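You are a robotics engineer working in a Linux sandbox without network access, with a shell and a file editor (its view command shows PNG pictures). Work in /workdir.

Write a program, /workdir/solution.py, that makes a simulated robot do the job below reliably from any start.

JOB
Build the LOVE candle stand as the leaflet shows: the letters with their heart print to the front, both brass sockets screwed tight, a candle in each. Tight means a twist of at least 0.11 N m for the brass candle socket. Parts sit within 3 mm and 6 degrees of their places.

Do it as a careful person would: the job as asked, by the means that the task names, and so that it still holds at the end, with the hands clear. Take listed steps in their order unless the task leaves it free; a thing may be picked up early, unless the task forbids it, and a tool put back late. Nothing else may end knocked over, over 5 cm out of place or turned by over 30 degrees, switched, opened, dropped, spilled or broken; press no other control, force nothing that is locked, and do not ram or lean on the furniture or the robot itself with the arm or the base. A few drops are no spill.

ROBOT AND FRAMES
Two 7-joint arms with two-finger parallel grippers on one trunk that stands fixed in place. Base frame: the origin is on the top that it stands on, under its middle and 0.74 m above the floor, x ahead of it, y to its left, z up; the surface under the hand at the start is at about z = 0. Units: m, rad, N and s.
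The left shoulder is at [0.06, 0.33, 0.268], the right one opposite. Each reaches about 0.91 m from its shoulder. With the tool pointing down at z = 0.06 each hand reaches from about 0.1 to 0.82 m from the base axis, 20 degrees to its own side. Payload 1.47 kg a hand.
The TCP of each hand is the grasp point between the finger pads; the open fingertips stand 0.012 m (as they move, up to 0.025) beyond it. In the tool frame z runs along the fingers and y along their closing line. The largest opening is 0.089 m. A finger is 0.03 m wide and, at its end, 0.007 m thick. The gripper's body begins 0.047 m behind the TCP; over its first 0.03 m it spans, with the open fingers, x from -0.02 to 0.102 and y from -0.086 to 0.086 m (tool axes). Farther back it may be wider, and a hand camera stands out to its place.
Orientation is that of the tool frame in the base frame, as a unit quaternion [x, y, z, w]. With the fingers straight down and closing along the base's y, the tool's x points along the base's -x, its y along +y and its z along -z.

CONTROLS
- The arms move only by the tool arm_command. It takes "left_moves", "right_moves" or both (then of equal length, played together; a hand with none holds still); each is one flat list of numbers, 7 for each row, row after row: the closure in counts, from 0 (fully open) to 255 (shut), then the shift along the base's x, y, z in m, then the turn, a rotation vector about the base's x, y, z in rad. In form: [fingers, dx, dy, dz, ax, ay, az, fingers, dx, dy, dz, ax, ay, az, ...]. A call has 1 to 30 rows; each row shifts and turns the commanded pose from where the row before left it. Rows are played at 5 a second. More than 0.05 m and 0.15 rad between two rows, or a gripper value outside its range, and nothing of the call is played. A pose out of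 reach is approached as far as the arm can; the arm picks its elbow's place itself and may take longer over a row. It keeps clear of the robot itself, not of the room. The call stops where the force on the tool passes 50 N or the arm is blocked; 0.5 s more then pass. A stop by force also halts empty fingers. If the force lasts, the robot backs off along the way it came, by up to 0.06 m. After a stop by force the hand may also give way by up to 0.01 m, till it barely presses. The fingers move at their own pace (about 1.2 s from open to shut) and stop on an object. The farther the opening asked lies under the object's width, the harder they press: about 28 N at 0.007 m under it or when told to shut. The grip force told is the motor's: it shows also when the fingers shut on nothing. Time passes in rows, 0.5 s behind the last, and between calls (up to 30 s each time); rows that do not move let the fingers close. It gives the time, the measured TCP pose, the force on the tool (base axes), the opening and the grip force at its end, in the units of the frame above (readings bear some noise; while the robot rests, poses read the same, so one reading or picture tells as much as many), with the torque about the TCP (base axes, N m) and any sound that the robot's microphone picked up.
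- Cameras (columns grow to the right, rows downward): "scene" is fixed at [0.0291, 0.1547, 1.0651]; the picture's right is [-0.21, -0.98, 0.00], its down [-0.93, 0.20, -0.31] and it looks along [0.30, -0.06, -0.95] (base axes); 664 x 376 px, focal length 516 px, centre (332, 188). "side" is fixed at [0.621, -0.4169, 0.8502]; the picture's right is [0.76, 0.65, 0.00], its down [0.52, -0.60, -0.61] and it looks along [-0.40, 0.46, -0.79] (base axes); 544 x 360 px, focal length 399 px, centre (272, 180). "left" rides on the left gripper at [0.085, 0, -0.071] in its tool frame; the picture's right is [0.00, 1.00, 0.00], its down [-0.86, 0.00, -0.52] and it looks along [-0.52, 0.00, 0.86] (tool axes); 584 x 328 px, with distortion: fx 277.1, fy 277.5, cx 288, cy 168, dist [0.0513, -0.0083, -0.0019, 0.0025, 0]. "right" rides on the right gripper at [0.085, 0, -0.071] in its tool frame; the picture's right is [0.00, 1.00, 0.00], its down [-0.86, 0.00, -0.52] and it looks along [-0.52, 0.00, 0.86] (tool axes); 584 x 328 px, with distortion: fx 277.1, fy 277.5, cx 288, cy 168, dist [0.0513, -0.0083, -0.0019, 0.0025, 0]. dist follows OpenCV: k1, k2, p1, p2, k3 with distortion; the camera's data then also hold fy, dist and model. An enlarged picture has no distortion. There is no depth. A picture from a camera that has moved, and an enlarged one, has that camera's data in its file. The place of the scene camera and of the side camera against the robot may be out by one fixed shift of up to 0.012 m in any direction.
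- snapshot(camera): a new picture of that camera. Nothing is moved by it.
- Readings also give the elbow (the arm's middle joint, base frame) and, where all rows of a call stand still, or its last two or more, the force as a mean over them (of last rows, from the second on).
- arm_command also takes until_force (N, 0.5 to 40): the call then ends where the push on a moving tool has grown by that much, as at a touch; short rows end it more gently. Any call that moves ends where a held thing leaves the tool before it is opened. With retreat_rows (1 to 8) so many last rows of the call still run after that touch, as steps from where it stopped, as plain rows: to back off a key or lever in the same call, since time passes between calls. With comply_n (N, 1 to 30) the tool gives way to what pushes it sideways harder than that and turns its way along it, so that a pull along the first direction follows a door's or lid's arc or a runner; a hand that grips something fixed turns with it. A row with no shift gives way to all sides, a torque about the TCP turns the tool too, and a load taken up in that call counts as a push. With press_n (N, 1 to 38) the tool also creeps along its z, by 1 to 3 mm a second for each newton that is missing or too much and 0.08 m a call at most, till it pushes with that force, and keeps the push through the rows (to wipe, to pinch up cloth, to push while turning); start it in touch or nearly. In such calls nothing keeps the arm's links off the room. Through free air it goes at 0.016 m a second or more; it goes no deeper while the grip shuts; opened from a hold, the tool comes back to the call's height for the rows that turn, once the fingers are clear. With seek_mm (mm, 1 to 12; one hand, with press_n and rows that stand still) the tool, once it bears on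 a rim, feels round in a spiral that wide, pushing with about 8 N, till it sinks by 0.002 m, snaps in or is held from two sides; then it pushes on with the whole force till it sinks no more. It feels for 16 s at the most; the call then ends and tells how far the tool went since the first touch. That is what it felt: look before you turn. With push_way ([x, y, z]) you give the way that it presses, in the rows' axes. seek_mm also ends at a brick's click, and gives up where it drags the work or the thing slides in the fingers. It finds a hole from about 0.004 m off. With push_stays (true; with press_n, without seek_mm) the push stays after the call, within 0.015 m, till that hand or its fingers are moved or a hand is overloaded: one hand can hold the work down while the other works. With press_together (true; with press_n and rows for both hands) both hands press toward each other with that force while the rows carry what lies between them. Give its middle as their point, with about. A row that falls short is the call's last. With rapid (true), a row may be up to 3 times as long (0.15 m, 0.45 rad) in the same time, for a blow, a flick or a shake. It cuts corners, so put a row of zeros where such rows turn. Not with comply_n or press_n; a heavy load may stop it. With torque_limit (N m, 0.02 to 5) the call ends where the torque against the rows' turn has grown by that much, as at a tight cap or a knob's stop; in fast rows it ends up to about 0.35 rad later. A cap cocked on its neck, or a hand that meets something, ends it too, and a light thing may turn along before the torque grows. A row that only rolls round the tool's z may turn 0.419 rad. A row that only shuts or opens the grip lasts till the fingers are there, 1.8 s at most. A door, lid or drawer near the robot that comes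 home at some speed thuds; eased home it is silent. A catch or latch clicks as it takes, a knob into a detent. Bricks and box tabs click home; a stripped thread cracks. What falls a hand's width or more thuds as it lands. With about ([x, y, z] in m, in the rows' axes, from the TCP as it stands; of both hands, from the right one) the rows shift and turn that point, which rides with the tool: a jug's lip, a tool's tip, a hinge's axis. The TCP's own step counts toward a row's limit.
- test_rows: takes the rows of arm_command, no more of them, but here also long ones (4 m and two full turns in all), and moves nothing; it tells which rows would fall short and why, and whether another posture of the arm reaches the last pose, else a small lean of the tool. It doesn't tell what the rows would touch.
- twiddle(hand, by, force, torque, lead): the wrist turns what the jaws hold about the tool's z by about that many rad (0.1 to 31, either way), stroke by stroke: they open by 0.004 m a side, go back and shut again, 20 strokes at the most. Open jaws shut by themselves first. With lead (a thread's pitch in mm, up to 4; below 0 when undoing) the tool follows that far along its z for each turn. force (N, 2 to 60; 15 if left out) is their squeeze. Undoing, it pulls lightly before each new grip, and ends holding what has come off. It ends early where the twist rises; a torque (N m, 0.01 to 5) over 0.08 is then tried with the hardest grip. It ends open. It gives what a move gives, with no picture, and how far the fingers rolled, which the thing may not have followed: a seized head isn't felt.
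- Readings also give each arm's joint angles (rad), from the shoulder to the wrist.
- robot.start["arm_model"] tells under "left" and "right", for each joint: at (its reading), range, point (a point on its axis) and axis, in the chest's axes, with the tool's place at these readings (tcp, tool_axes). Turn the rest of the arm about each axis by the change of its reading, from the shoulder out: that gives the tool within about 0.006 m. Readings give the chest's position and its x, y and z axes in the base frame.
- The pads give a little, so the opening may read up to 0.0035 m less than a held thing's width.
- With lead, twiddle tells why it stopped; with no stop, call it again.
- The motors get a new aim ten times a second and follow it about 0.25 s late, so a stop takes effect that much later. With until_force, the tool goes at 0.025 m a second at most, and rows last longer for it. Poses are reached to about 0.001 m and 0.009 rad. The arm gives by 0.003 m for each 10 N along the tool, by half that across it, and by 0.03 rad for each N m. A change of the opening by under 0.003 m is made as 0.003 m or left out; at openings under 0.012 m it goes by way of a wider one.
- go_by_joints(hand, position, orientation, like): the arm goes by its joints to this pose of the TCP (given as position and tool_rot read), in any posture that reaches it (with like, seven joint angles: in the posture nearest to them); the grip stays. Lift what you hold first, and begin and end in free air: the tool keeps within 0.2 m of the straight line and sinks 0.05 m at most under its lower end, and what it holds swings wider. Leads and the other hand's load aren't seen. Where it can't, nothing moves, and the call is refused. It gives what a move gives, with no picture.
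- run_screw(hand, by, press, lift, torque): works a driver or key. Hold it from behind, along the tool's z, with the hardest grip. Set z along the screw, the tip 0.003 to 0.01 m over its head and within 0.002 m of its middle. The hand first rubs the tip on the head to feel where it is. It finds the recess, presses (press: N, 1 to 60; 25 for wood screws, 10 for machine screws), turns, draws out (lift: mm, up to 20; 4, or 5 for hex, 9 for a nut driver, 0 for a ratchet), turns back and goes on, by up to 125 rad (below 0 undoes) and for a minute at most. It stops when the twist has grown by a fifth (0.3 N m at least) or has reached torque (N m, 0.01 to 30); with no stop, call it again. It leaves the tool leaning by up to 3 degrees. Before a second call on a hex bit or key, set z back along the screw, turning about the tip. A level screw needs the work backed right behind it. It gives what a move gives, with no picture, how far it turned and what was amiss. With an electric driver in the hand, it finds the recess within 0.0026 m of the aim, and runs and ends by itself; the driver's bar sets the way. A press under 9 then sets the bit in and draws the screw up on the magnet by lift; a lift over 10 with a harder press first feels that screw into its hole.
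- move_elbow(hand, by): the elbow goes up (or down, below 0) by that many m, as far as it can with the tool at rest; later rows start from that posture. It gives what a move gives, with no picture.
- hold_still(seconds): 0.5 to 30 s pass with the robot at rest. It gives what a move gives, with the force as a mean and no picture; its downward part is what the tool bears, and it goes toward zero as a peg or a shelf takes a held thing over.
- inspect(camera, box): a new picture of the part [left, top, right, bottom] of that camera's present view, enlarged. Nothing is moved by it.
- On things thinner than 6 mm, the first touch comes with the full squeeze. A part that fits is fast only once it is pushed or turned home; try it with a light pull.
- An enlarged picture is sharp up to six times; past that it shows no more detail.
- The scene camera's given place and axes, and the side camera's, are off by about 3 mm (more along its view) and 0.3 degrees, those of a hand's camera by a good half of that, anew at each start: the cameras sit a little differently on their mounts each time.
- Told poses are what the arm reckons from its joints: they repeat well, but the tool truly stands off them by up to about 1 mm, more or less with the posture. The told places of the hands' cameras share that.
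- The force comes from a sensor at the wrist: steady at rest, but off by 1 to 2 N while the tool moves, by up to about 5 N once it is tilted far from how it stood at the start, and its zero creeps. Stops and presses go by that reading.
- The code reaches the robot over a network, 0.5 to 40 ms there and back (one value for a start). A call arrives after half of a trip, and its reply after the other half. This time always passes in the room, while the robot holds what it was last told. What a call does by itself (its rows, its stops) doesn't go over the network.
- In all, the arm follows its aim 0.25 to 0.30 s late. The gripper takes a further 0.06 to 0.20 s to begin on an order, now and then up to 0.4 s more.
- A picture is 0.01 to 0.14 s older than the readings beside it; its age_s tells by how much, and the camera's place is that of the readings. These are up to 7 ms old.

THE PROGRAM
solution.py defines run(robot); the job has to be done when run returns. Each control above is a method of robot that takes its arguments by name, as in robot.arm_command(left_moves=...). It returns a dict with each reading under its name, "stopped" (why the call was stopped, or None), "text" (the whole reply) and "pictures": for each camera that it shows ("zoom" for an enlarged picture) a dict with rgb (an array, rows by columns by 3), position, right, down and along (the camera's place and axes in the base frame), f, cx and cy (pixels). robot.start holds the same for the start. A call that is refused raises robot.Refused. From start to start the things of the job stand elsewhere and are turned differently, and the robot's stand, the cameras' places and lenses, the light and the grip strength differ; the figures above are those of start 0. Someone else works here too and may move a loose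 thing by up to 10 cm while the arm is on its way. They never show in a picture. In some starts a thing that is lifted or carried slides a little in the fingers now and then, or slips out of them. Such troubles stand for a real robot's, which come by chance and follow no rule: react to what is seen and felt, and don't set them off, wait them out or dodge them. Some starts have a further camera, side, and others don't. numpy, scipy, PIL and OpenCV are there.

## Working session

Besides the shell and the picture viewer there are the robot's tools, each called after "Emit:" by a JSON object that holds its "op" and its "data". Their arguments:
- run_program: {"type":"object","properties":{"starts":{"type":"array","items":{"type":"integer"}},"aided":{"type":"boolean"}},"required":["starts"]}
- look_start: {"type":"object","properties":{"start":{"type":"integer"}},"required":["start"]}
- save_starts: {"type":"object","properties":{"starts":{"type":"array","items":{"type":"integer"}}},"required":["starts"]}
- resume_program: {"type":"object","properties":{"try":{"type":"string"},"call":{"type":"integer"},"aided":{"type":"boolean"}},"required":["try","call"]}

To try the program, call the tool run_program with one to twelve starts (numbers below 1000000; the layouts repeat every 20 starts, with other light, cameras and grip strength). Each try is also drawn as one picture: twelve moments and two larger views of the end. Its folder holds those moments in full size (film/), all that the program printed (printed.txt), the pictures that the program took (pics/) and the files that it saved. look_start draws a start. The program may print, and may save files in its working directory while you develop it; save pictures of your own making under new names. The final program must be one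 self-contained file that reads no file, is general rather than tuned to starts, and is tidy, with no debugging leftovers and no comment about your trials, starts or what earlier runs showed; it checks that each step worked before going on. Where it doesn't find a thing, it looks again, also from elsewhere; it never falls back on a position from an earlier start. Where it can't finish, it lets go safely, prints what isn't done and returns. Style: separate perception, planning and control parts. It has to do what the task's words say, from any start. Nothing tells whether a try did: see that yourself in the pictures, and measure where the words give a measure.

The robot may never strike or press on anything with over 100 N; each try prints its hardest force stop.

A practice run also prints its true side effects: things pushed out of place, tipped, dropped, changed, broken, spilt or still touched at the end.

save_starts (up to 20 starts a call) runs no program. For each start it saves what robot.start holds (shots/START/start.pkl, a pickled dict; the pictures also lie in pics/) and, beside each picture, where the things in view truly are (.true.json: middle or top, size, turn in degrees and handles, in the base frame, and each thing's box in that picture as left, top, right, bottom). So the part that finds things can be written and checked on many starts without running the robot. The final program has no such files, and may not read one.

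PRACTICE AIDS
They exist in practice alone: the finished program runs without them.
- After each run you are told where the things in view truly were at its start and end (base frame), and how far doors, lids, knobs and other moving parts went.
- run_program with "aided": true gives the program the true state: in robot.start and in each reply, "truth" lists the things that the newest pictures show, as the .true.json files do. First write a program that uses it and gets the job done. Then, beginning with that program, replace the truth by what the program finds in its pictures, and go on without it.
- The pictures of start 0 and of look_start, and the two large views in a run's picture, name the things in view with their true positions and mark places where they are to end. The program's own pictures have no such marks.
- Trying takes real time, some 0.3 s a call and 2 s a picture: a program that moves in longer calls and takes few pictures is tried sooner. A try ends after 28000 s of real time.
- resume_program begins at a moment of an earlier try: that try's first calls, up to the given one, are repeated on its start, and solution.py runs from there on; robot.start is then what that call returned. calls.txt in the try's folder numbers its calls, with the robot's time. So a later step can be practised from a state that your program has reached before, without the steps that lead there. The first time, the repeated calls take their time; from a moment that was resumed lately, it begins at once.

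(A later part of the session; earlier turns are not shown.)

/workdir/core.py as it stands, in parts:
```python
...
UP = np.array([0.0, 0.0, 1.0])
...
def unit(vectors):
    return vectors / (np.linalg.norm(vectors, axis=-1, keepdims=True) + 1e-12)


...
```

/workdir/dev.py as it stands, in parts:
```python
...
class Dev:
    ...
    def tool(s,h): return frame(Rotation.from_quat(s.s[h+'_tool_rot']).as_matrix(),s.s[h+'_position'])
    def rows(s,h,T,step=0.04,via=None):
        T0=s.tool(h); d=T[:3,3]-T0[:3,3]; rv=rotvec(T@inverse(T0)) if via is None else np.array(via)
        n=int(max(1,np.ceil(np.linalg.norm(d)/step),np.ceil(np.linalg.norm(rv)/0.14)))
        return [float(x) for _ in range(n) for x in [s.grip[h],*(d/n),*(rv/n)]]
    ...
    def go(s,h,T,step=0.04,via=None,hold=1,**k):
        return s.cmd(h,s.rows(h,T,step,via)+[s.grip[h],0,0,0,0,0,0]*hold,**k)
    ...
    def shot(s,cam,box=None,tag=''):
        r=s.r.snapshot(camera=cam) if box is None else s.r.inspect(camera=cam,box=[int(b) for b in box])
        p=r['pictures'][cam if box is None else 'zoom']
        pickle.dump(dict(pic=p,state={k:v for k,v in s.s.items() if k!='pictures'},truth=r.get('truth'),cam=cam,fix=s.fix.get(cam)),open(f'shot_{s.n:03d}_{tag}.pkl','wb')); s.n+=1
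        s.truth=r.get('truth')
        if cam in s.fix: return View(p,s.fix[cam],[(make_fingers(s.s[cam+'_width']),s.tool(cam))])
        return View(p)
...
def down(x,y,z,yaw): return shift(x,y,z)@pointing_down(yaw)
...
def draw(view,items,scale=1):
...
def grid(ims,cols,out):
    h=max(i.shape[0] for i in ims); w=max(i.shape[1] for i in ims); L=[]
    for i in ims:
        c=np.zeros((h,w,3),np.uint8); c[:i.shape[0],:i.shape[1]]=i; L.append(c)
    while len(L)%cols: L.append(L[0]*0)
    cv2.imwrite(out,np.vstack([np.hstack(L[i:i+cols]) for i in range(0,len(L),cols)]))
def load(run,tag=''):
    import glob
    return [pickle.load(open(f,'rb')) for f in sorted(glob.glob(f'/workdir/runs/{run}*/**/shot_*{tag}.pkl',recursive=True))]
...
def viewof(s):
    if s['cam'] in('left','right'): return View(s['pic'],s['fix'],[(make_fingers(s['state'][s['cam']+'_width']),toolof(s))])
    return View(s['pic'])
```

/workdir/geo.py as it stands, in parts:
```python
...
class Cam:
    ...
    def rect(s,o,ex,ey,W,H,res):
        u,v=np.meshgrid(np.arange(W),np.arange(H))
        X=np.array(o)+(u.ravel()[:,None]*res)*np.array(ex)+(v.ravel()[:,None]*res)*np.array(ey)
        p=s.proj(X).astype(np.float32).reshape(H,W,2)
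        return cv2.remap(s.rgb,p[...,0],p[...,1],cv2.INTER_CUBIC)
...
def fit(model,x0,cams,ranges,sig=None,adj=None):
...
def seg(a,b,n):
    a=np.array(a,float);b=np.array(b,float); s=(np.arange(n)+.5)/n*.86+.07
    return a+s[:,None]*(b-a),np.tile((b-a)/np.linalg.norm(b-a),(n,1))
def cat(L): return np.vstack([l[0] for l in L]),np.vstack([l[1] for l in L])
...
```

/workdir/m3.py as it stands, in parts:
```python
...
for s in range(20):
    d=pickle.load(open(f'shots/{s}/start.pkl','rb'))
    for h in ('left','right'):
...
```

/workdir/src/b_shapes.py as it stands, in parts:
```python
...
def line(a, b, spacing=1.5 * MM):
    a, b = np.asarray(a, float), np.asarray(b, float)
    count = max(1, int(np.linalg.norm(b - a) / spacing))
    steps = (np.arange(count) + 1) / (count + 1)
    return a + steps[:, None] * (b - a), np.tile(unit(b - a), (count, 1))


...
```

```bash
cd /workdir; grep -v -e '^STOP' -e '^    |' runs/007_start0/printed.txt | head -70| cut -c1-140; cat > v1.py <<'EOF'
from dev import *
import glob
S=load('007'); 
grid([draw(viewof(s),[]) for s in [S[i] for i in (4,6,7,10,11,12,14,16,17,18)]],2,'tmp/a.png')
EOF
python3 v1.py
```

```text
[0.3291, -0.1995, 0.2486]
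[0.3301, -0.1995, 0.2488]
[0.3301, -0.1995, 0.2487]
[0.3302, -0.1996, 0.2477]
[0.3302, -0.1996, 0.2478]
[0.331, -0.1998, 0.2474]
zero [0.331, -0.1998, 0.2474]
zero [0.331, -0.1998, 0.2474]
zero [0.331, -0.1998, 0.2474]
[0.331, -0.1998, 0.2474]
[0.3303, -0.1997, 0.2475]
[0.3299, -0.1996, 0.2485]
[0.33, -0.1995, 0.2485]
[0.39, -0.1395, 0.2484] [0.34, 0.941, -0.001, -0.001]
[0.33, -0.1993, 0.248] [0.476, 0.879, -0.001, 0.0]
[0.3904, -0.1391, 0.2492] [0.341, 0.94, 0.0, -0.001]
[0.3296, -0.1993, 0.2486] [0.478, 0.878, 0.002, 0.0]
fix [ 0.0015 -0.0015  0.0032] [-0.0008  0.0007 -0.0006] [326.2681 118.1854  26.004 ] yaw -79.31 tilt 0.02 0.9705641864268193
L [403.5681 402.4053  14.7511] yaw -84.35 tilt 0.19 0.9405940594059405
   err [ 0.0129 -0.3399 -0.1453] [ 0.4274 -2.3278 -6.0564]
   err [ 0.3129 -0.1399  0.1547] [ 0.4415 -2.3297  2.4207]
   err [-0.7871 -0.0399 -0.2453] [ 0.4415 -2.3297  2.4207]
   err [0.7129 0.8601 0.2547] [4.1923 7.7711 2.4153]
L [403.6281 402.1929  14.5652] yaw -84.57 tilt 0.20 0.9333333333333333
grip t 178.8 [0.4028, 0.4107, 0.0547] [0.743, -0.669, -0.003, -0.002] F [-0.2, 0.1, -0.4] T [-0.03, -0.04, -0.01] w 0.012 28.3 j7 -0.845 Non
pull t 180.1 [0.4031, 0.4114, 0.063] [0.743, -0.669, -0.003, -0.002] F [0.6, 0.3, -0.8] T [-0.08, 0.06, -0.02] w 0.012 27.9 j7 -0.857 None
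held [ 0.2347  0.4645 -0.2927] yaw 0.01 tilt 0.39 0.9710144927536232
stand [326.7979 118.4318  26.0039] yaw -79.28 tilt 0.02 1.0
   err [-0.6414  0.3907 -0.087 ] [ 3.2064 -4.1508 -2.9337]
   err [ 0.5586  0.3907 -0.087 ] [-5.5092 -2.091   7.0409]
   err [-0.4414 -0.9093  0.313 ] [ 5.2308  4.5602 -2.9635]
   err [-0.5414  0.3907  0.313 ] [ 3.2138 -4.1489 -1.659 ]
in t 195.2 [0.3165, 0.2137, 0.067] [0.771, -0.637, 0.0, 0.001] F [-0.2, 0.3, 0.0] T [0.01, 0.0, -0.01] w 0.012 27.3 j7 -0.325 stopped in row
[-0.2362  0.0241  0.7378] yaw 0.17 tilt 0.34
press t 196.6 [0.3167, 0.2134, 0.0668] [0.771, -0.637, -0.001, 0.0] F [-1.2, 1.1, 7.8] T [0.21, 0.09, -0.05] w 0.012 28.3 j7 -0.323 None
[-0.0178  0.1754  0.5148] yaw 0.17 tilt 0.50
done [ 0.0729 -0.2499 -0.8432] yaw 0.27 tilt 0.38 1.0
O [294.295  391.4854  14.8668] yaw -84.35 tilt 0.12 0.9259259259259259
   err [-0.2191 -0.2165  0.0667] [-6.9423  0.3868  1.091 ]
   err [-0.2191 -0.2165  0.0667] [1.5298 0.8051 1.082 ]
   err [-0.2191 -0.2165  0.0667] [ 3.0115 -0.5372  1.0803]
   err [1.1809 0.5835 0.0667] [ 3.0022 -0.5382 -8.8776]
O [294.6252 391.4812  14.8179] yaw -84.68 tilt 0.20 0.9772727272727273
grip t 213.7 [0.2944, 0.3917, 0.0549] [0.741, -0.672, -0.003, -0.002] F [0.4, 0.1, -0.3] T [-0.02, 0.04, -0.01] w 0.012 28.1 j7 -0.841 None
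pull t 215.0 [0.2953, 0.3915, 0.0633] [0.741, -0.672, -0.003, -0.002] F [0.1, 0.5, -0.6] T [-0.1, 0.05, -0.02] w 0.012 28.1 j7 -0.848 None
held [-0.6832  0.633  -1.031 ] yaw -0.01 tilt 1.39 1.0
stand [326.6907 117.9473  26.004 ] yaw -79.27 tilt 0.02 1.0
   err [-0.1703 -0.1071 -0.1723] [1.6069 0.0692 0.4094]
in t 225.7 [0.3283, 0.1486, 0.067] [0.77, -0.639, 0.008, 0.005] F [0.6, 0.9, -0.3] T [-0.1, 0.05, -0.02] w 0.012 27.2 j7 -0.243 stopped in r
[-0.7319  0.0255 -0.0294] yaw -0.11 tilt 0.33
press t 227.0 [0.3285, 0.1482, 0.0666] [0.77, -0.639, 0.008, 0.005] F [-2.1, 3.0, 9.0] T [0.18, 0.28, -0.02] w 0.012 27.8 j7 -0.246 None
[-0.3017  0.1476 -0.4295] yaw -0.11 tilt 0.33
done [-0.4467 -0.3588 -0.1003] yaw 0.12 tilt 0.56 0.9927007299270073
candle [ 429.6272 -218.7547    3.    ] yaw 0.00 tilt 0.27 0.7623762376237624
grip t 241.5 [0.4294, -0.2185, 0.0883] [0.244, 0.97, 0.0, -0.001] F [0.5, -0.1, 0.2] T [0.04, 0.06, 0.01] w 0.0207 28.1 j7 -1.843 None
pull t 242.9 [0.4293, -0.2185, 0.0958] [0.244, 0.97, 0.0, -0.001] F [0.5, -0.5, -0.3] T [0.08, 0.09, 0.01] w 0.0207 28.3 j7 -1.847 None
held [ 1.7109  0.2873 -1.3687] yaw -0.00 tilt 0.75 0.7327586206896551
socket [-0.0211 -0.8332  0.5778] yaw -0.00 tilt 0.00 0.9166666666666666
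   err [-0.813  -0.3434 -0.0191] [0.8269 1.6042 1.1041]
   err [0.387  0.4566 0.0809] [0.8269 1.6042 1.1041]
   err [ 0.187  -0.4434  0.0809] [0.8269 1.6042 1.1041]
   err [ 0.187  -0.4434  0.0809] [0.8269 1.6042 1.1041]
in t 260.0 [0.3547, -0.0291, 0.1244] [0.243, 0.97, -0.004, -0.01] F [0.3, -0.6, 0.6] T [0.05, 0.04, 0.0] w 0.0207 28.3 j7 -1.874 stopped in 
[ 0.4467 -0.2111 11.9745] yaw 51.14 tilt 0.48
press t 261.4 [0.3551, -0.0288, 0.1244] [0.244, 0.97, -0.005, -0.01] F [-1.7, -2.8, 6.6] T [-0.09, 0.13, 0.01] w 0.0207 28.6 j7 -1.887 None
[ 0.3843  0.1641 11.9764] yaw 51.03 tilt 0.52
done [-3.5696 -4.697  10.2118] yaw 51.03 tilt 3.31 0.8782051282051282
[('letter stand', [0.326, 0.118, 0.017], 0, [0.0, 0.034]), ('block letter l', [0.318, 0.204, 0.057], 0, [0.016, 0.099]), ('block letter o', 
```

View /workdir/tmp/a.png

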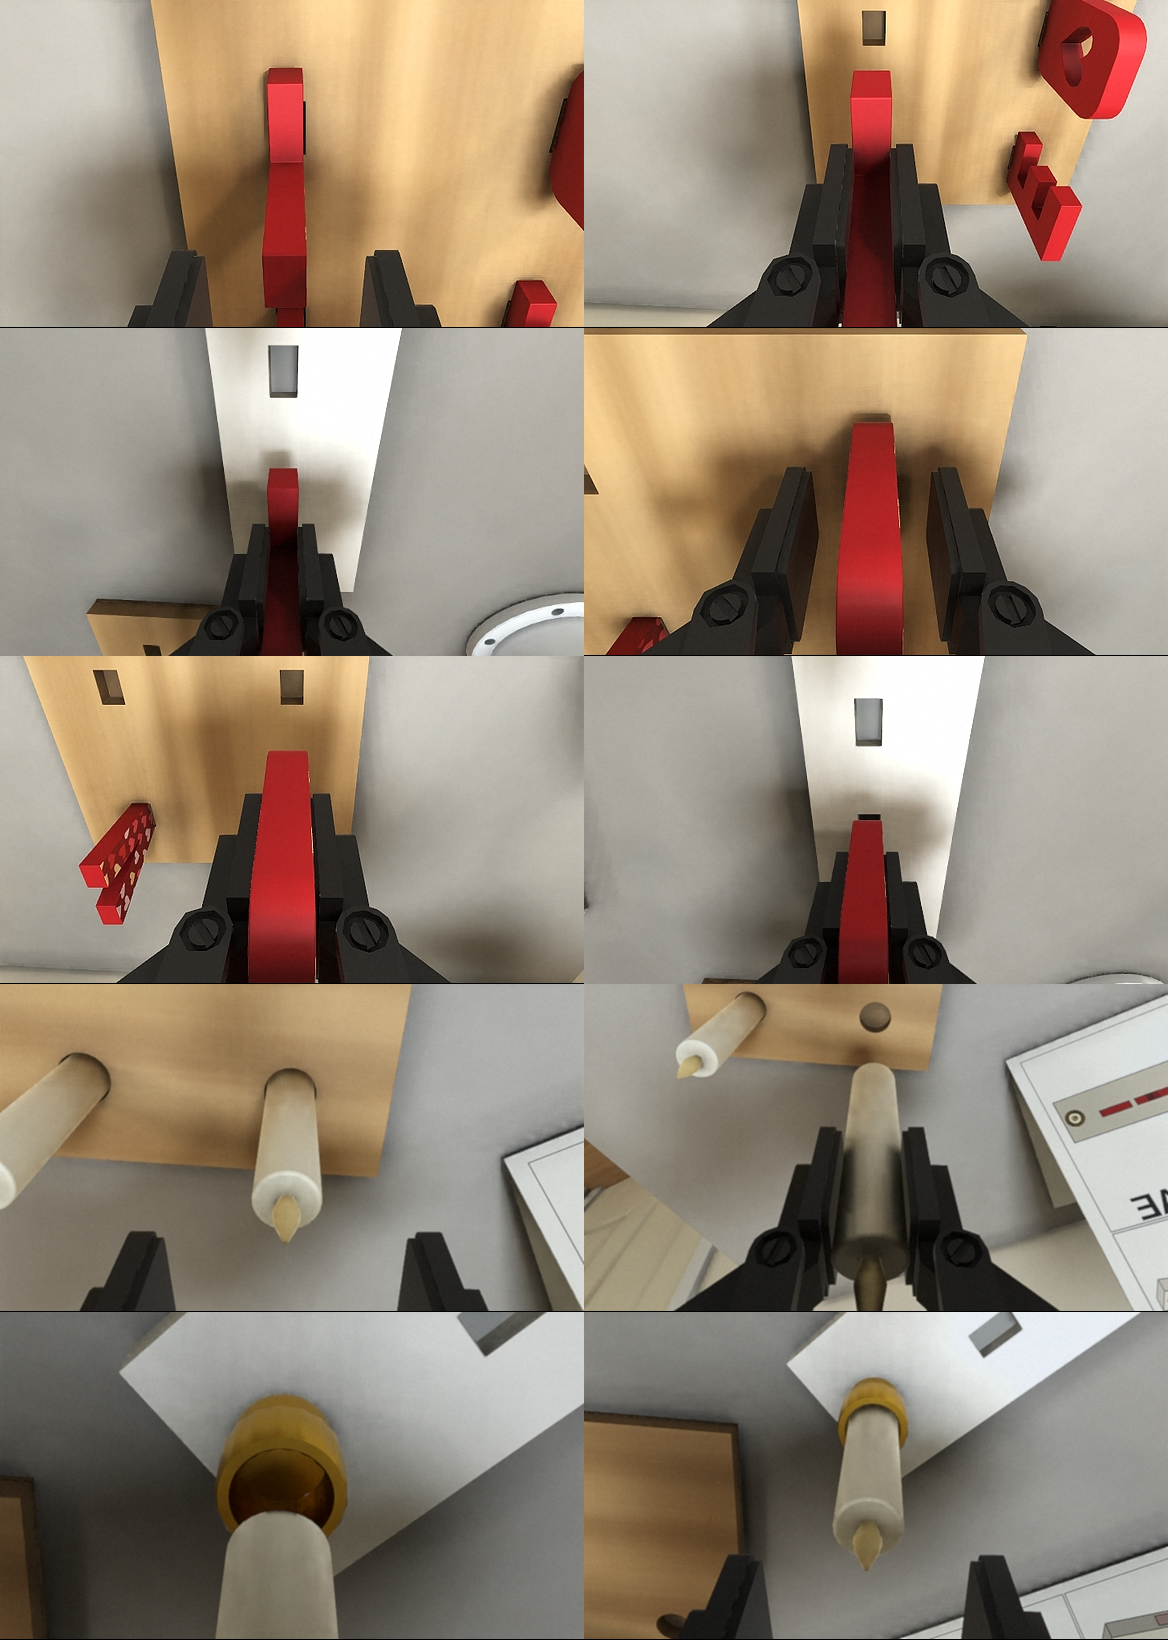

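```bash
cd /workdir; cat > m5.py <<'EOF'
import geo, json
from dev import *
def truth(s):
    T={}
    for c in ('scene','side','left','right'):
        try:
            for t in json.load(open(f'shots/{s}/pics/000_{c}.true.json'))['things']: T[(t['name'],tuple(t['centre']))]=t
        except FileNotFoundError: pass
    return list(T.values())
if __name__=='__main__':
    ims=[]
    for s in (0,4,13,14,11,17):
        d=pickle.load(open(f'shots/{s}/start.pkl','rb')); c=geo.Cam(d['pictures']['scene'])
        im=c.rect([.9,1.0,0],[0,-1,0],[-1,0,0],450,275,.004)[:,:,::-1].copy()
        for y in np.arange(-.6,1,.2): cv2.line(im,(int((1-y)/.004),0),(int((1-y)/.004),275),(0,255,255) if abs(y)<.01 else (255,255,0),1)
        for x in np.arange(0,.9,.2): cv2.line(im,(0,int((.9-x)/.004)),(450,int((.9-x)/.004)),(0,255,255) if abs(x)<.01 else (255,255,0),1)
        cv2.putText(im,str(s),(5,20),0,.7,(0,0,255),2); ims.append(im)
    grid(ims,3,'tmp/a.png')
    S=load('003')+load('004')
    d=pickle.load(open('shots/0/start.pkl','rb'))
    cams=[geo.Cam(d['pictures'][k]) for k in ('scene','side','right','left')]
    def model(x,c):
        P=[(-.21,x[3],0.002),(.21,x[3],0.002),(.21,x[4],x[5]),(-.21,x[4],x[5])]
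        X,T=geo.cat([geo.seg(P[i],P[(i+1)%4],40) for i in range(4)]); R=Rotation.from_rotvec([0,0,x[2]])
        return R.apply(X)+[x[0],x[1],0],R.apply(T)
    x0=[.618,.061,np.radians(-92),-.096,.04,.265]
    x=geo.fit(model,x0,cams,[14,10,6,4],np.array([.0002,.0002,.01,.01,.1,.003])); print(x)
    ims=[geo.draw(c,model(x,c)[0]) for c in cams[:2]]
    S=load('007')
    def cam(s):
        v=viewof(s); c=geo.Cam(s['pic']); c.c=v.pose[:3,3]; c.R=v.pose[:3,:3].T; return c
    c=cam(S[14]); o=np.array([.4296,-.2187,0]); e=unit(np.r_[(c.c-o)[:2],0]); ex=np.cross(UP,e)
    im=c.rect(o-.02*ex+.135*UP,ex,-UP,240,330,1/6000)[:,:,::-1].copy()
    for v in range(0,330,30): cv2.line(im,(0,v),(8,v),(0,0,0),1)
    ims.append(im)
    cams=[cam(S[14]),cam(S[15])]
    def model(x,c):
        o=np.array([x[0],x[1],.003]); d=c.c-o; a0=np.arctan2(d[1],d[0]); a=a0+np.pi+np.linspace(-1.3,1.3,30); L=[(o+np.c_[x[2]*np.cos(a),x[2]*np.sin(a),0*a+x[3]],np.c_[-np.sin(a),np.cos(a),0*a])]
        a=a+np.pi; L.append((o+np.c_[x[5]*np.cos(a),x[5]*np.sin(a),0*a+.012],np.c_[-np.sin(a),np.cos(a),0*a]))
        for s in(-1,1):
            a=a0+s*np.arccos(x[2]/np.hypot(*d[:2])); p=o+[x[2]*np.cos(a),x[2]*np.sin(a),0]; L.append(geo.seg(p+[0,0,.02],p+[0,0,.09],22))
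        return geo.cat(L)
    x=geo.fit(model,[.4296,-.2187,.0105,.1,0,.0115],cams,[10,6,4,3],np.array([.001,.001,1,1,1,1])); print(x*1000)
    ims.append(geo.draw(cams[1],model(x,cams[1])[0]))
    grid(ims,2,'tmp/b.png')
EOF
python3 m5.py
```

```text
n 407 med 0.9339998123572165
[ 0.618   0.0611 -1.6114 -0.0973  0.045   0.287 ]
n 204 med 0.12063988643995213
[ 429.8975 -218.8471   10.5401   98.1585    0.       11.6808]
```

View /workdir/tmp/a.png

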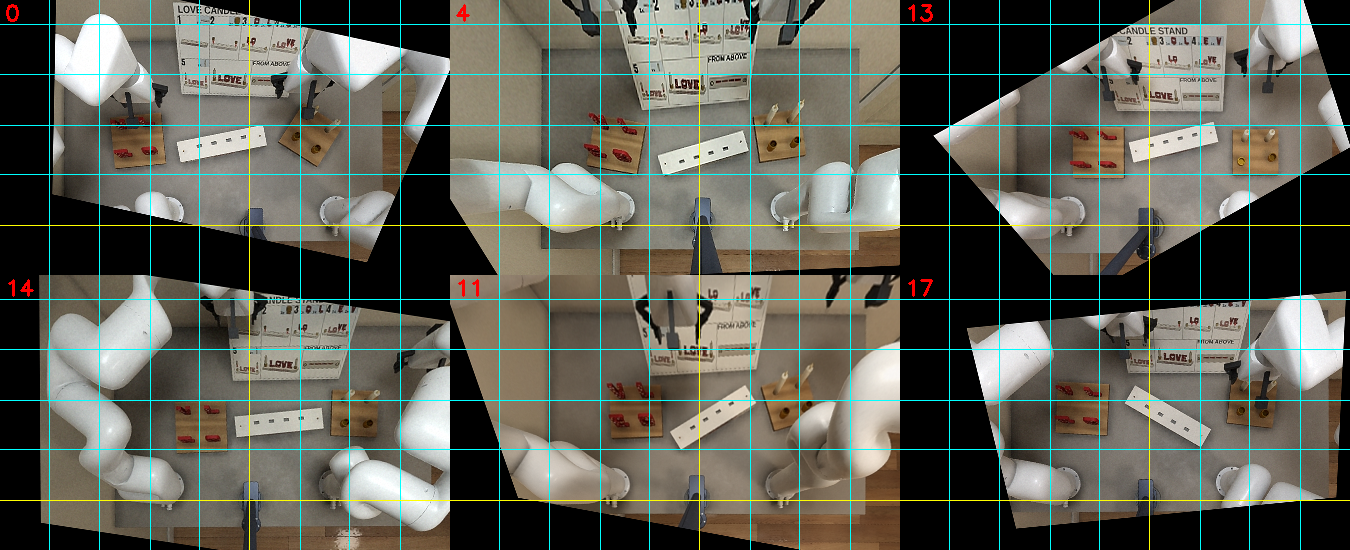

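View /workdir/tmp/b.png

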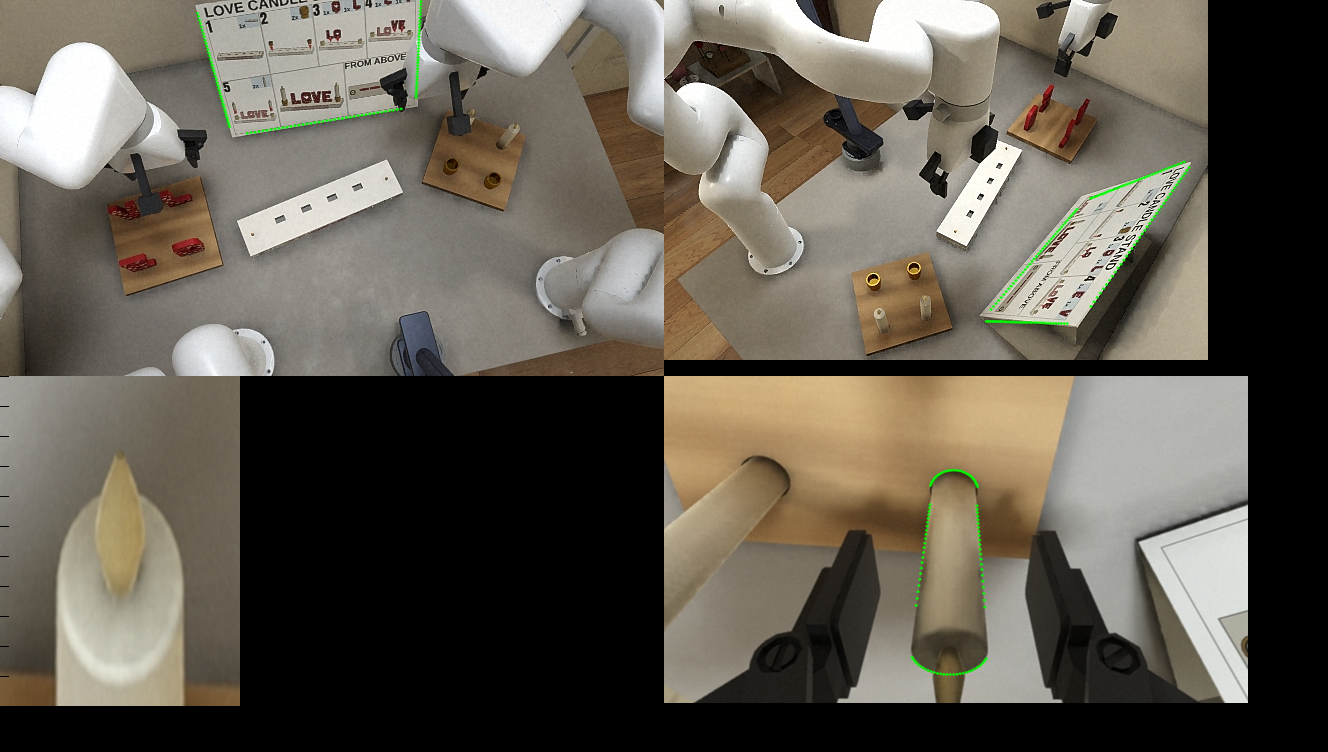

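```bash
cd /workdir; python3 - <<'EOF'
from dev import *
for s in load('007')[:14:1]:
    st=s['state']; print(st['left_position'],st['left_elbow'],st['left_joint angles'])
EOF
cat > solution.py <<'EOF'
import sys; sys.path.insert(0,'/workdir')
from dev import *
def run(robot):
    d=Dev(robot)
    def show(h,tag): print(h,tag,d.s['time_s'],d.s[h+'_position'],d.s[h+'_elbow'],np.round(d.s[h+'_joint angles'],2),[l[-90:] for l in d.s['text'].split('\n') if 'reach' in l or 'elbow ' in l])
    for h,sg in (('left',1),('right',-1)):
        show(h,'start'); p=d.tool(h)[:3,3]; j7=d.s[h+'_joint angles'][6]
        d.go(h,down(min(p[0],.40),p[1],.32,0))
        a=-np.sign(j7)*sg*np.pi/2
        d.go(h,down(.36,.28*sg,.30,a)); show(h,'moved')
        d.s=robot.move_elbow(hand=h,by=0.2); show(h,'elbow')
        d.go(h,down(.40,.28*sg,.30,2*a),via=[0,0,a]); show(h,'lookout'); d.shot(h,tag='look')
    h='left'
    d.go(h,down(.3,.3,.2,np.pi/2)); 
    for p in ((.23,.2,.12),(.23,.31,.12),(.3,.0,.15),(.35,-.2,.15),(.23,.31,.13),(.3,.3,.3)):
        d.go(h,down(*p,np.pi/2)); show(h,'')
    r=robot.test_rows(left_moves=d.rows(h,down(.3,.2,.2,1.5))); print({k:v for k,v in r.items() if k!='truth'})
    r=robot.test_rows(left_moves=[0,0.7,0,0,0,0,0, 0,0,0,0,0,0,-2.0]); print({k:v for k,v in r.items() if k!='truth'})
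    r=robot.test_rows(left_moves=[0,0,0,0,0,0,-2.5]); print({k:v for k,v in r.items() if k!='truth'})
    d.shot('scene')
EOF
```

```text
[0.3263, 0.1179, 0.1501] [0.1651, 0.4999, 0.489] [1.885, -0.796, -1.129, 2.557, -0.791, 1.141, -1.532]
[0.3263, 0.1179, 0.1498] [0.123, 0.4638, 0.5259] [1.705, -0.599, -0.995, 2.581, -0.597, 1.004, -0.597]
[0.3263, 0.1178, 0.1495] [0.09, 0.433, 0.5461] [1.491, -0.469, -0.805, 2.599, -0.417, 0.923, 0.361]
[0.3262, 0.1177, 0.1503] [0.067, 0.41, 0.5549] [1.283, -0.401, -0.604, 2.609, -0.29, 0.887, 1.26]
[0.4023, 0.4085, 0.1251] [0.016, 0.5741, 0.4331] [1.185, -1.021, -1.293, 2.522, -1.03, 1.278, -0.923]
[0.4029, 0.4108, 0.0547] [0.039, 0.5811, 0.4272] [1.278, -1.002, -1.545, 2.557, -1.208, 1.122, -0.852]
[0.4028, 0.4108, 0.1629] [0.01, 0.569, 0.4379] [1.164, -1.019, -1.189, 2.468, -0.939, 1.363, -0.937]
[0.3157, 0.2139, 0.0914] [0.0729, 0.5191, 0.4981] [1.395, -0.759, -1.075, 2.827, -0.853, 0.934, -0.325]
[0.316, 0.2136, 0.1361] [0.0591, 0.5352, 0.484] [1.358, -0.855, -0.93, 2.766, -0.742, 1.11, -0.358]
[0.2947, 0.3896, 0.1262] [-0.089, 0.573, 0.353] [0.857, -1.365, -1.063, 2.848, -1.028, 1.511, -0.881]
[0.2944, 0.3917, 0.0549] [-0.084, 0.574, 0.3601] [0.855, -1.29, -1.363, 2.918, -1.311, 1.346, -0.841]
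[0.2944, 0.3911, 0.1635] [-0.0861, 0.5731, 0.36] [0.88, -1.361, -0.934, 2.782, -0.909, 1.585, -0.88]
[0.3287, 0.1487, 0.0921] [0.127, 0.47, 0.5219] [1.696, -0.592, -1.182, 2.707, -0.757, 0.819, -0.237]
[0.3281, 0.1486, 0.1361] [0.113, 0.4951, 0.5098] [1.618, -0.696, -1.021, 2.66, -0.698, 0.993, -0.248]
```

Emit:
{"op": "run_program", "data": {"starts": [14,12], "aided": true}}

```text
start 14: the program ran to its end; ended at 34 s after 21 calls; force stops 0; side effects: none; picture: runs/008_start14/film.png
truly, at the start (base frame, m): letter stand middle [0.305, -0.109, 0.017], turned -85.0 degrees; block letter l middle [0.349, 0.148, 0.045], turned -88.0 degrees; block letter o middle [0.239, 0.144, 0.045], turned -88.0 degrees; block letter v middle [0.346, 0.247, 0.045], turned -88.0 degrees; block letter e middle [0.236, 0.244, 0.045], turned -88.0 degrees; battery taper candle middle [0.395, -0.365, 0.063], turned -92.0 degrees; battery taper candle middle [0.391, -0.455, 0.063], turned -92.0 degrees; brass candle socket middle [0.3, -0.362, 0.032], turned -92.0 degrees; brass candle socket middle [0.296, -0.452, 0.032], turned -92.0 degrees; candle board middle [0.343, -0.408, 0.008], turned -92.0 degrees; leaflet middle [0.576, -0.138, 0.133], turned -89.0 degrees; letter board middle [0.292, 0.196, 0.008], turned -88.0 degrees
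truly, at the end (base frame, m): letter stand middle [0.305, -0.109, 0.017], turned -85.0 degrees; block letter l middle [0.349, 0.148, 0.045], turned -88.0 degrees; block letter o middle [0.239, 0.144, 0.045], turned -88.0 degrees; block letter v middle [0.346, 0.247, 0.045], turned -88.0 degrees; block letter e middle [0.236, 0.244, 0.045], turned -88.0 degrees; battery taper candle middle [0.395, -0.365, 0.063], turned -92.0 degrees; battery taper candle middle [0.391, -0.455, 0.063], turned -92.0 degrees; brass candle socket middle [0.3, -0.362, 0.032], turned -92.0 degrees; brass candle socket middle [0.296, -0.452, 0.032], turned -92.0 degrees; leaflet middle [0.576, -0.138, 0.133], turned -89.0 degrees; letter board middle [0.292, 0.196, 0.008], turned -88.0 degrees; candle board middle [0.343, -0.408, 0.008], turned -92.0 degrees
left start 0.0 [0.5337, 0.0388, 0.3066] [0.1888, 0.289, 0.5331] [ 0.1   0.31  0.55  1.47 -0.16  1.41 -2.48] []
left moved 4.8 [0.3606, 0.2796, 0.3015] [-0.0669, 0.2739, 0.5309] [-0.29 -0.65  0.34  2.37  0.21  1.4  -1.62] []
left elbow 5.8 [0.3608, 0.2796, 0.3014] [-0.0659, 0.306, 0.537] [-0.11 -0.62  0.2   2.37  0.12  1.38 -1.54] ['left hand out of reach, approached as far as the arm can: row 1']
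left lookout 9.0 [0.4004, 0.2794, 0.2998] [-0.026, 0.2581, 0.5441] [-0.48 -0.53  0.49  2.26  0.25  1.36 -0.1 ] []
right start 9.0 [0.4099, -0.4868, 0.2681] [0.0549, -0.2541, 0.556] [-1.11 -0.39  0.6   2.24  0.22  1.24  2.52] []
right moved 13.3 [0.36, -0.2804, 0.2993] [-0.064, -0.2341, 0.5209] [-0.5  -0.71  0.48  2.37  0.31  1.43  1.4 ] []
right elbow 14.6 [0.3602, -0.2805, 0.2992] [-0.0661, -0.3099, 0.5373] [-0.08 -0.62  0.18  2.38  0.11  1.37  1.62] ['right hand out of reach, approached as far as the arm can: row 1']
right lookout 17.8 [0.4004, -0.2802, 0.3009] [-0.019, -0.3519, 0.554] [ 0.23 -0.46 -0.07  2.27 -0.03  1.34  0.18] []
left  22.5 [0.23, 0.2005, 0.1201] [-0.144, 0.3619, 0.482] [ 0.27 -0.92  0.46  3.02  0.42  1.03 -1.24] []
left  23.9 [0.2294, 0.3095, 0.1196] [-0.192, 0.322, 0.4259] [ 0.   -1.19  0.16  3.15  0.16  1.18 -1.57] []
left  26.3 [0.3009, -0.0005, 0.1503] [0.0481, 0.2899, 0.5631] [ 0.05 -0.15  0.88  2.38  0.15  0.86 -0.75] []
left  28.4 [0.3503, -0.1992, 0.1499] [0.2259, 0.1988, 0.4771] [ 0.5   0.65  0.76  1.54 -0.48  1.14 -0.22] []
left  32.0 [0.2294, 0.3102, 0.1305] [-0.1949, 0.3129, 0.4211] [-0.03 -1.21  0.18  3.12  0.18  1.23 -1.6 ] []
left  33.8 [0.3001, 0.3002, 0.2998] [-0.124, 0.3019, 0.5011] [-0.11 -0.85  0.15  2.5   0.12  1.48 -1.59] []
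{'stopped': None, 'text': 'every row is in reach', 'every row is in reach': '', 'pictures': {}}
{'stopped': None, 'text': 'left hand would fall short: row 1, 2 (row 1: the arm is stretched; short by 0.278 m and 0.0 rad; no clear posture reaches the last pose from here)', 'left hand would fall short': 'row 1, 2 (row 1: the arm is stretched; short by 0.278 m and 0.0 rad; no clear posture reaches the last pose from here)', 'pictures': {}}
{'stopped': None, 'text': 'every row is in reach', 'every row is in reach': '', 'pictures': {}}

start 12: the program ran to its end; ended at 33 s after 21 calls; force stops 0; side effects: none; picture: runs/008_start12/film.png
truly, at the start (base frame, m): letter stand middle [0.322, 0.044, 0.017], turned 81.0 degrees; block letter l middle [0.421, 0.317, 0.045], turned -78.0 degrees; block letter o middle [0.313, 0.294, 0.045], turned -78.0 degrees; block letter v middle [0.4, 0.415, 0.045], turned -78.0 degrees; block letter e middle [0.292, 0.392, 0.045], turned -78.0 degrees; battery taper candle middle [0.42, -0.256, 0.063], turned -106.0 degrees; battery taper candle middle [0.395, -0.342, 0.063], turned -106.0 degrees; brass candle socket middle [0.328, -0.23, 0.032], turned -106.0 degrees; brass candle socket middle [0.303, -0.316, 0.032], turned -106.0 degrees; leaflet middle [0.622, 0.078, 0.133], turned -90.0 degrees; letter board middle [0.356, 0.355, 0.008], turned -78.0 degrees; candle board middle [0.359, -0.285, 0.008], turned -106.0 degrees
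truly, at the end (base frame, m): letter stand middle [0.322, 0.044, 0.017], turned 81.0 degrees; block letter l middle [0.421, 0.317, 0.045], turned -78.0 degrees; block letter o middle [0.313, 0.294, 0.045], turned -78.0 degrees; block letter v middle [0.4, 0.415, 0.045], turned -78.0 degrees; block letter e middle [0.292, 0.392, 0.045], turned -78.0 degrees; battery taper candle middle [0.42, -0.256, 0.063], turned -106.0 degrees; battery taper candle middle [0.395, -0.342, 0.063], turned -106.0 degrees; brass candle socket middle [0.328, -0.23, 0.032], turned -106.0 degrees; brass candle socket middle [0.303, -0.316, 0.032], turned -106.0 degrees; candle board middle [0.359, -0.285, 0.008], turned -106.0 degrees; letter board middle [0.356, 0.355, 0.008], turned -78.0 degrees; leaflet middle [0.622, 0.078, 0.133], turned -90.0 degrees
left start 0.0 [0.5552, 0.3246, 0.2513] [0.173, 0.5132, 0.4731] [ 1.88 -0.82 -1.44  1.83 -0.81  1.49 -2.55] []
left moved 4.8 [0.359, 0.2797, 0.3005] [-0.0142, 0.484, 0.5111] [ 0.96 -0.76 -0.56  2.36 -0.38  1.46 -1.  ] []
left elbow 6.1 [0.3593, 0.2797, 0.3004] [-0.0531, 0.3928, 0.536] [ 0.43 -0.62 -0.2   2.37 -0.11  1.38 -1.28] ['left hand out of reach, approached as far as the arm can: row 1']
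left lookout 9.2 [0.4007, 0.2798, 0.3002] [-0.023, 0.3349, 0.5541] [ 0.09 -0.46  0.05  2.27  0.02  1.33  0.12] []
right start 9.2 [0.363, -0.1476, 0.3141] [0.0361, -0.4221, 0.55] [ 1.09 -0.48 -0.43  2.2  -0.2   1.38 -2.41] []
right moved 13.3 [0.3595, -0.2795, 0.2994] [-0.0438, -0.4152, 0.5339] [ 0.57 -0.64 -0.3   2.37 -0.18  1.4  -1.21] []
right elbow 14.3 [0.3595, -0.2794, 0.2993] [-0.0541, -0.381, 0.538] [ 0.36 -0.61 -0.14  2.37 -0.09  1.38 -1.31] ['right hand out of reach, approached as far as the arm can: row 1']
right lookout 17.4 [0.4004, -0.2812, 0.3008] [-0.024, -0.3269, 0.5539] [ 0.02 -0.46  0.09  2.27  0.05  1.33  0.1 ] []
left  22.0 [0.2292, 0.2007, 0.1207] [-0.093, 0.4411, 0.498] [ 0.64 -0.87  0.02  3.04  0.02  0.96 -0.93] []
left  23.4 [0.2299, 0.3089, 0.1196] [-0.1771, 0.416, 0.427] [ 0.3  -1.18 -0.23  3.14 -0.23  1.19 -1.27] []
left  25.7 [0.3007, -0.0001, 0.1507] [0.0699, 0.3062, 0.5651] [ 0.73 -0.09  0.21  2.38  0.03  0.86 -0.65] []
left  27.6 [0.3503, -0.1997, 0.1499] [0.1739, 0.175, 0.4952] [ 0.87  0.53  0.26  1.56 -0.15  1.06 -0.41] []
left  31.1 [0.23, 0.31, 0.1302] [-0.1822, 0.417, 0.418] [ 0.3  -1.22 -0.23  3.12 -0.22  1.23 -1.28] []
left  32.8 [0.2996, 0.2997, 0.3005] [-0.1081, 0.4129, 0.4989] [ 0.41 -0.86 -0.18  2.5  -0.14  1.49 -1.27] []
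{'stopped': None, 'text': 'every row is in reach', 'every row is in reach': '', 'pictures': {}}
{'stopped': None, 'text': 'left hand would fall short: row 1, 2 (row 1: the arm is stretched; short by 0.279 m and 0.0 rad; no clear posture reaches the last pose from here)', 'left hand would fall short': 'row 1, 2 (row 1: the arm is stretched; short by 0.279 m and 0.0 rad; no clear posture reaches the last pose from here)', 'pictures': {}}
{'stopped': None, 'text': 'every row is in reach', 'every row is in reach': '', 'pictures': {}}
```

```bash
cd /workdir; python3 - <<'EOF'
from dev import *
S=load('008_start14')+load('008_start12')
grid([draw(viewof(s),[]) for s in S],3,'tmp/a.png')
EOF
```

```text
(no output)
```

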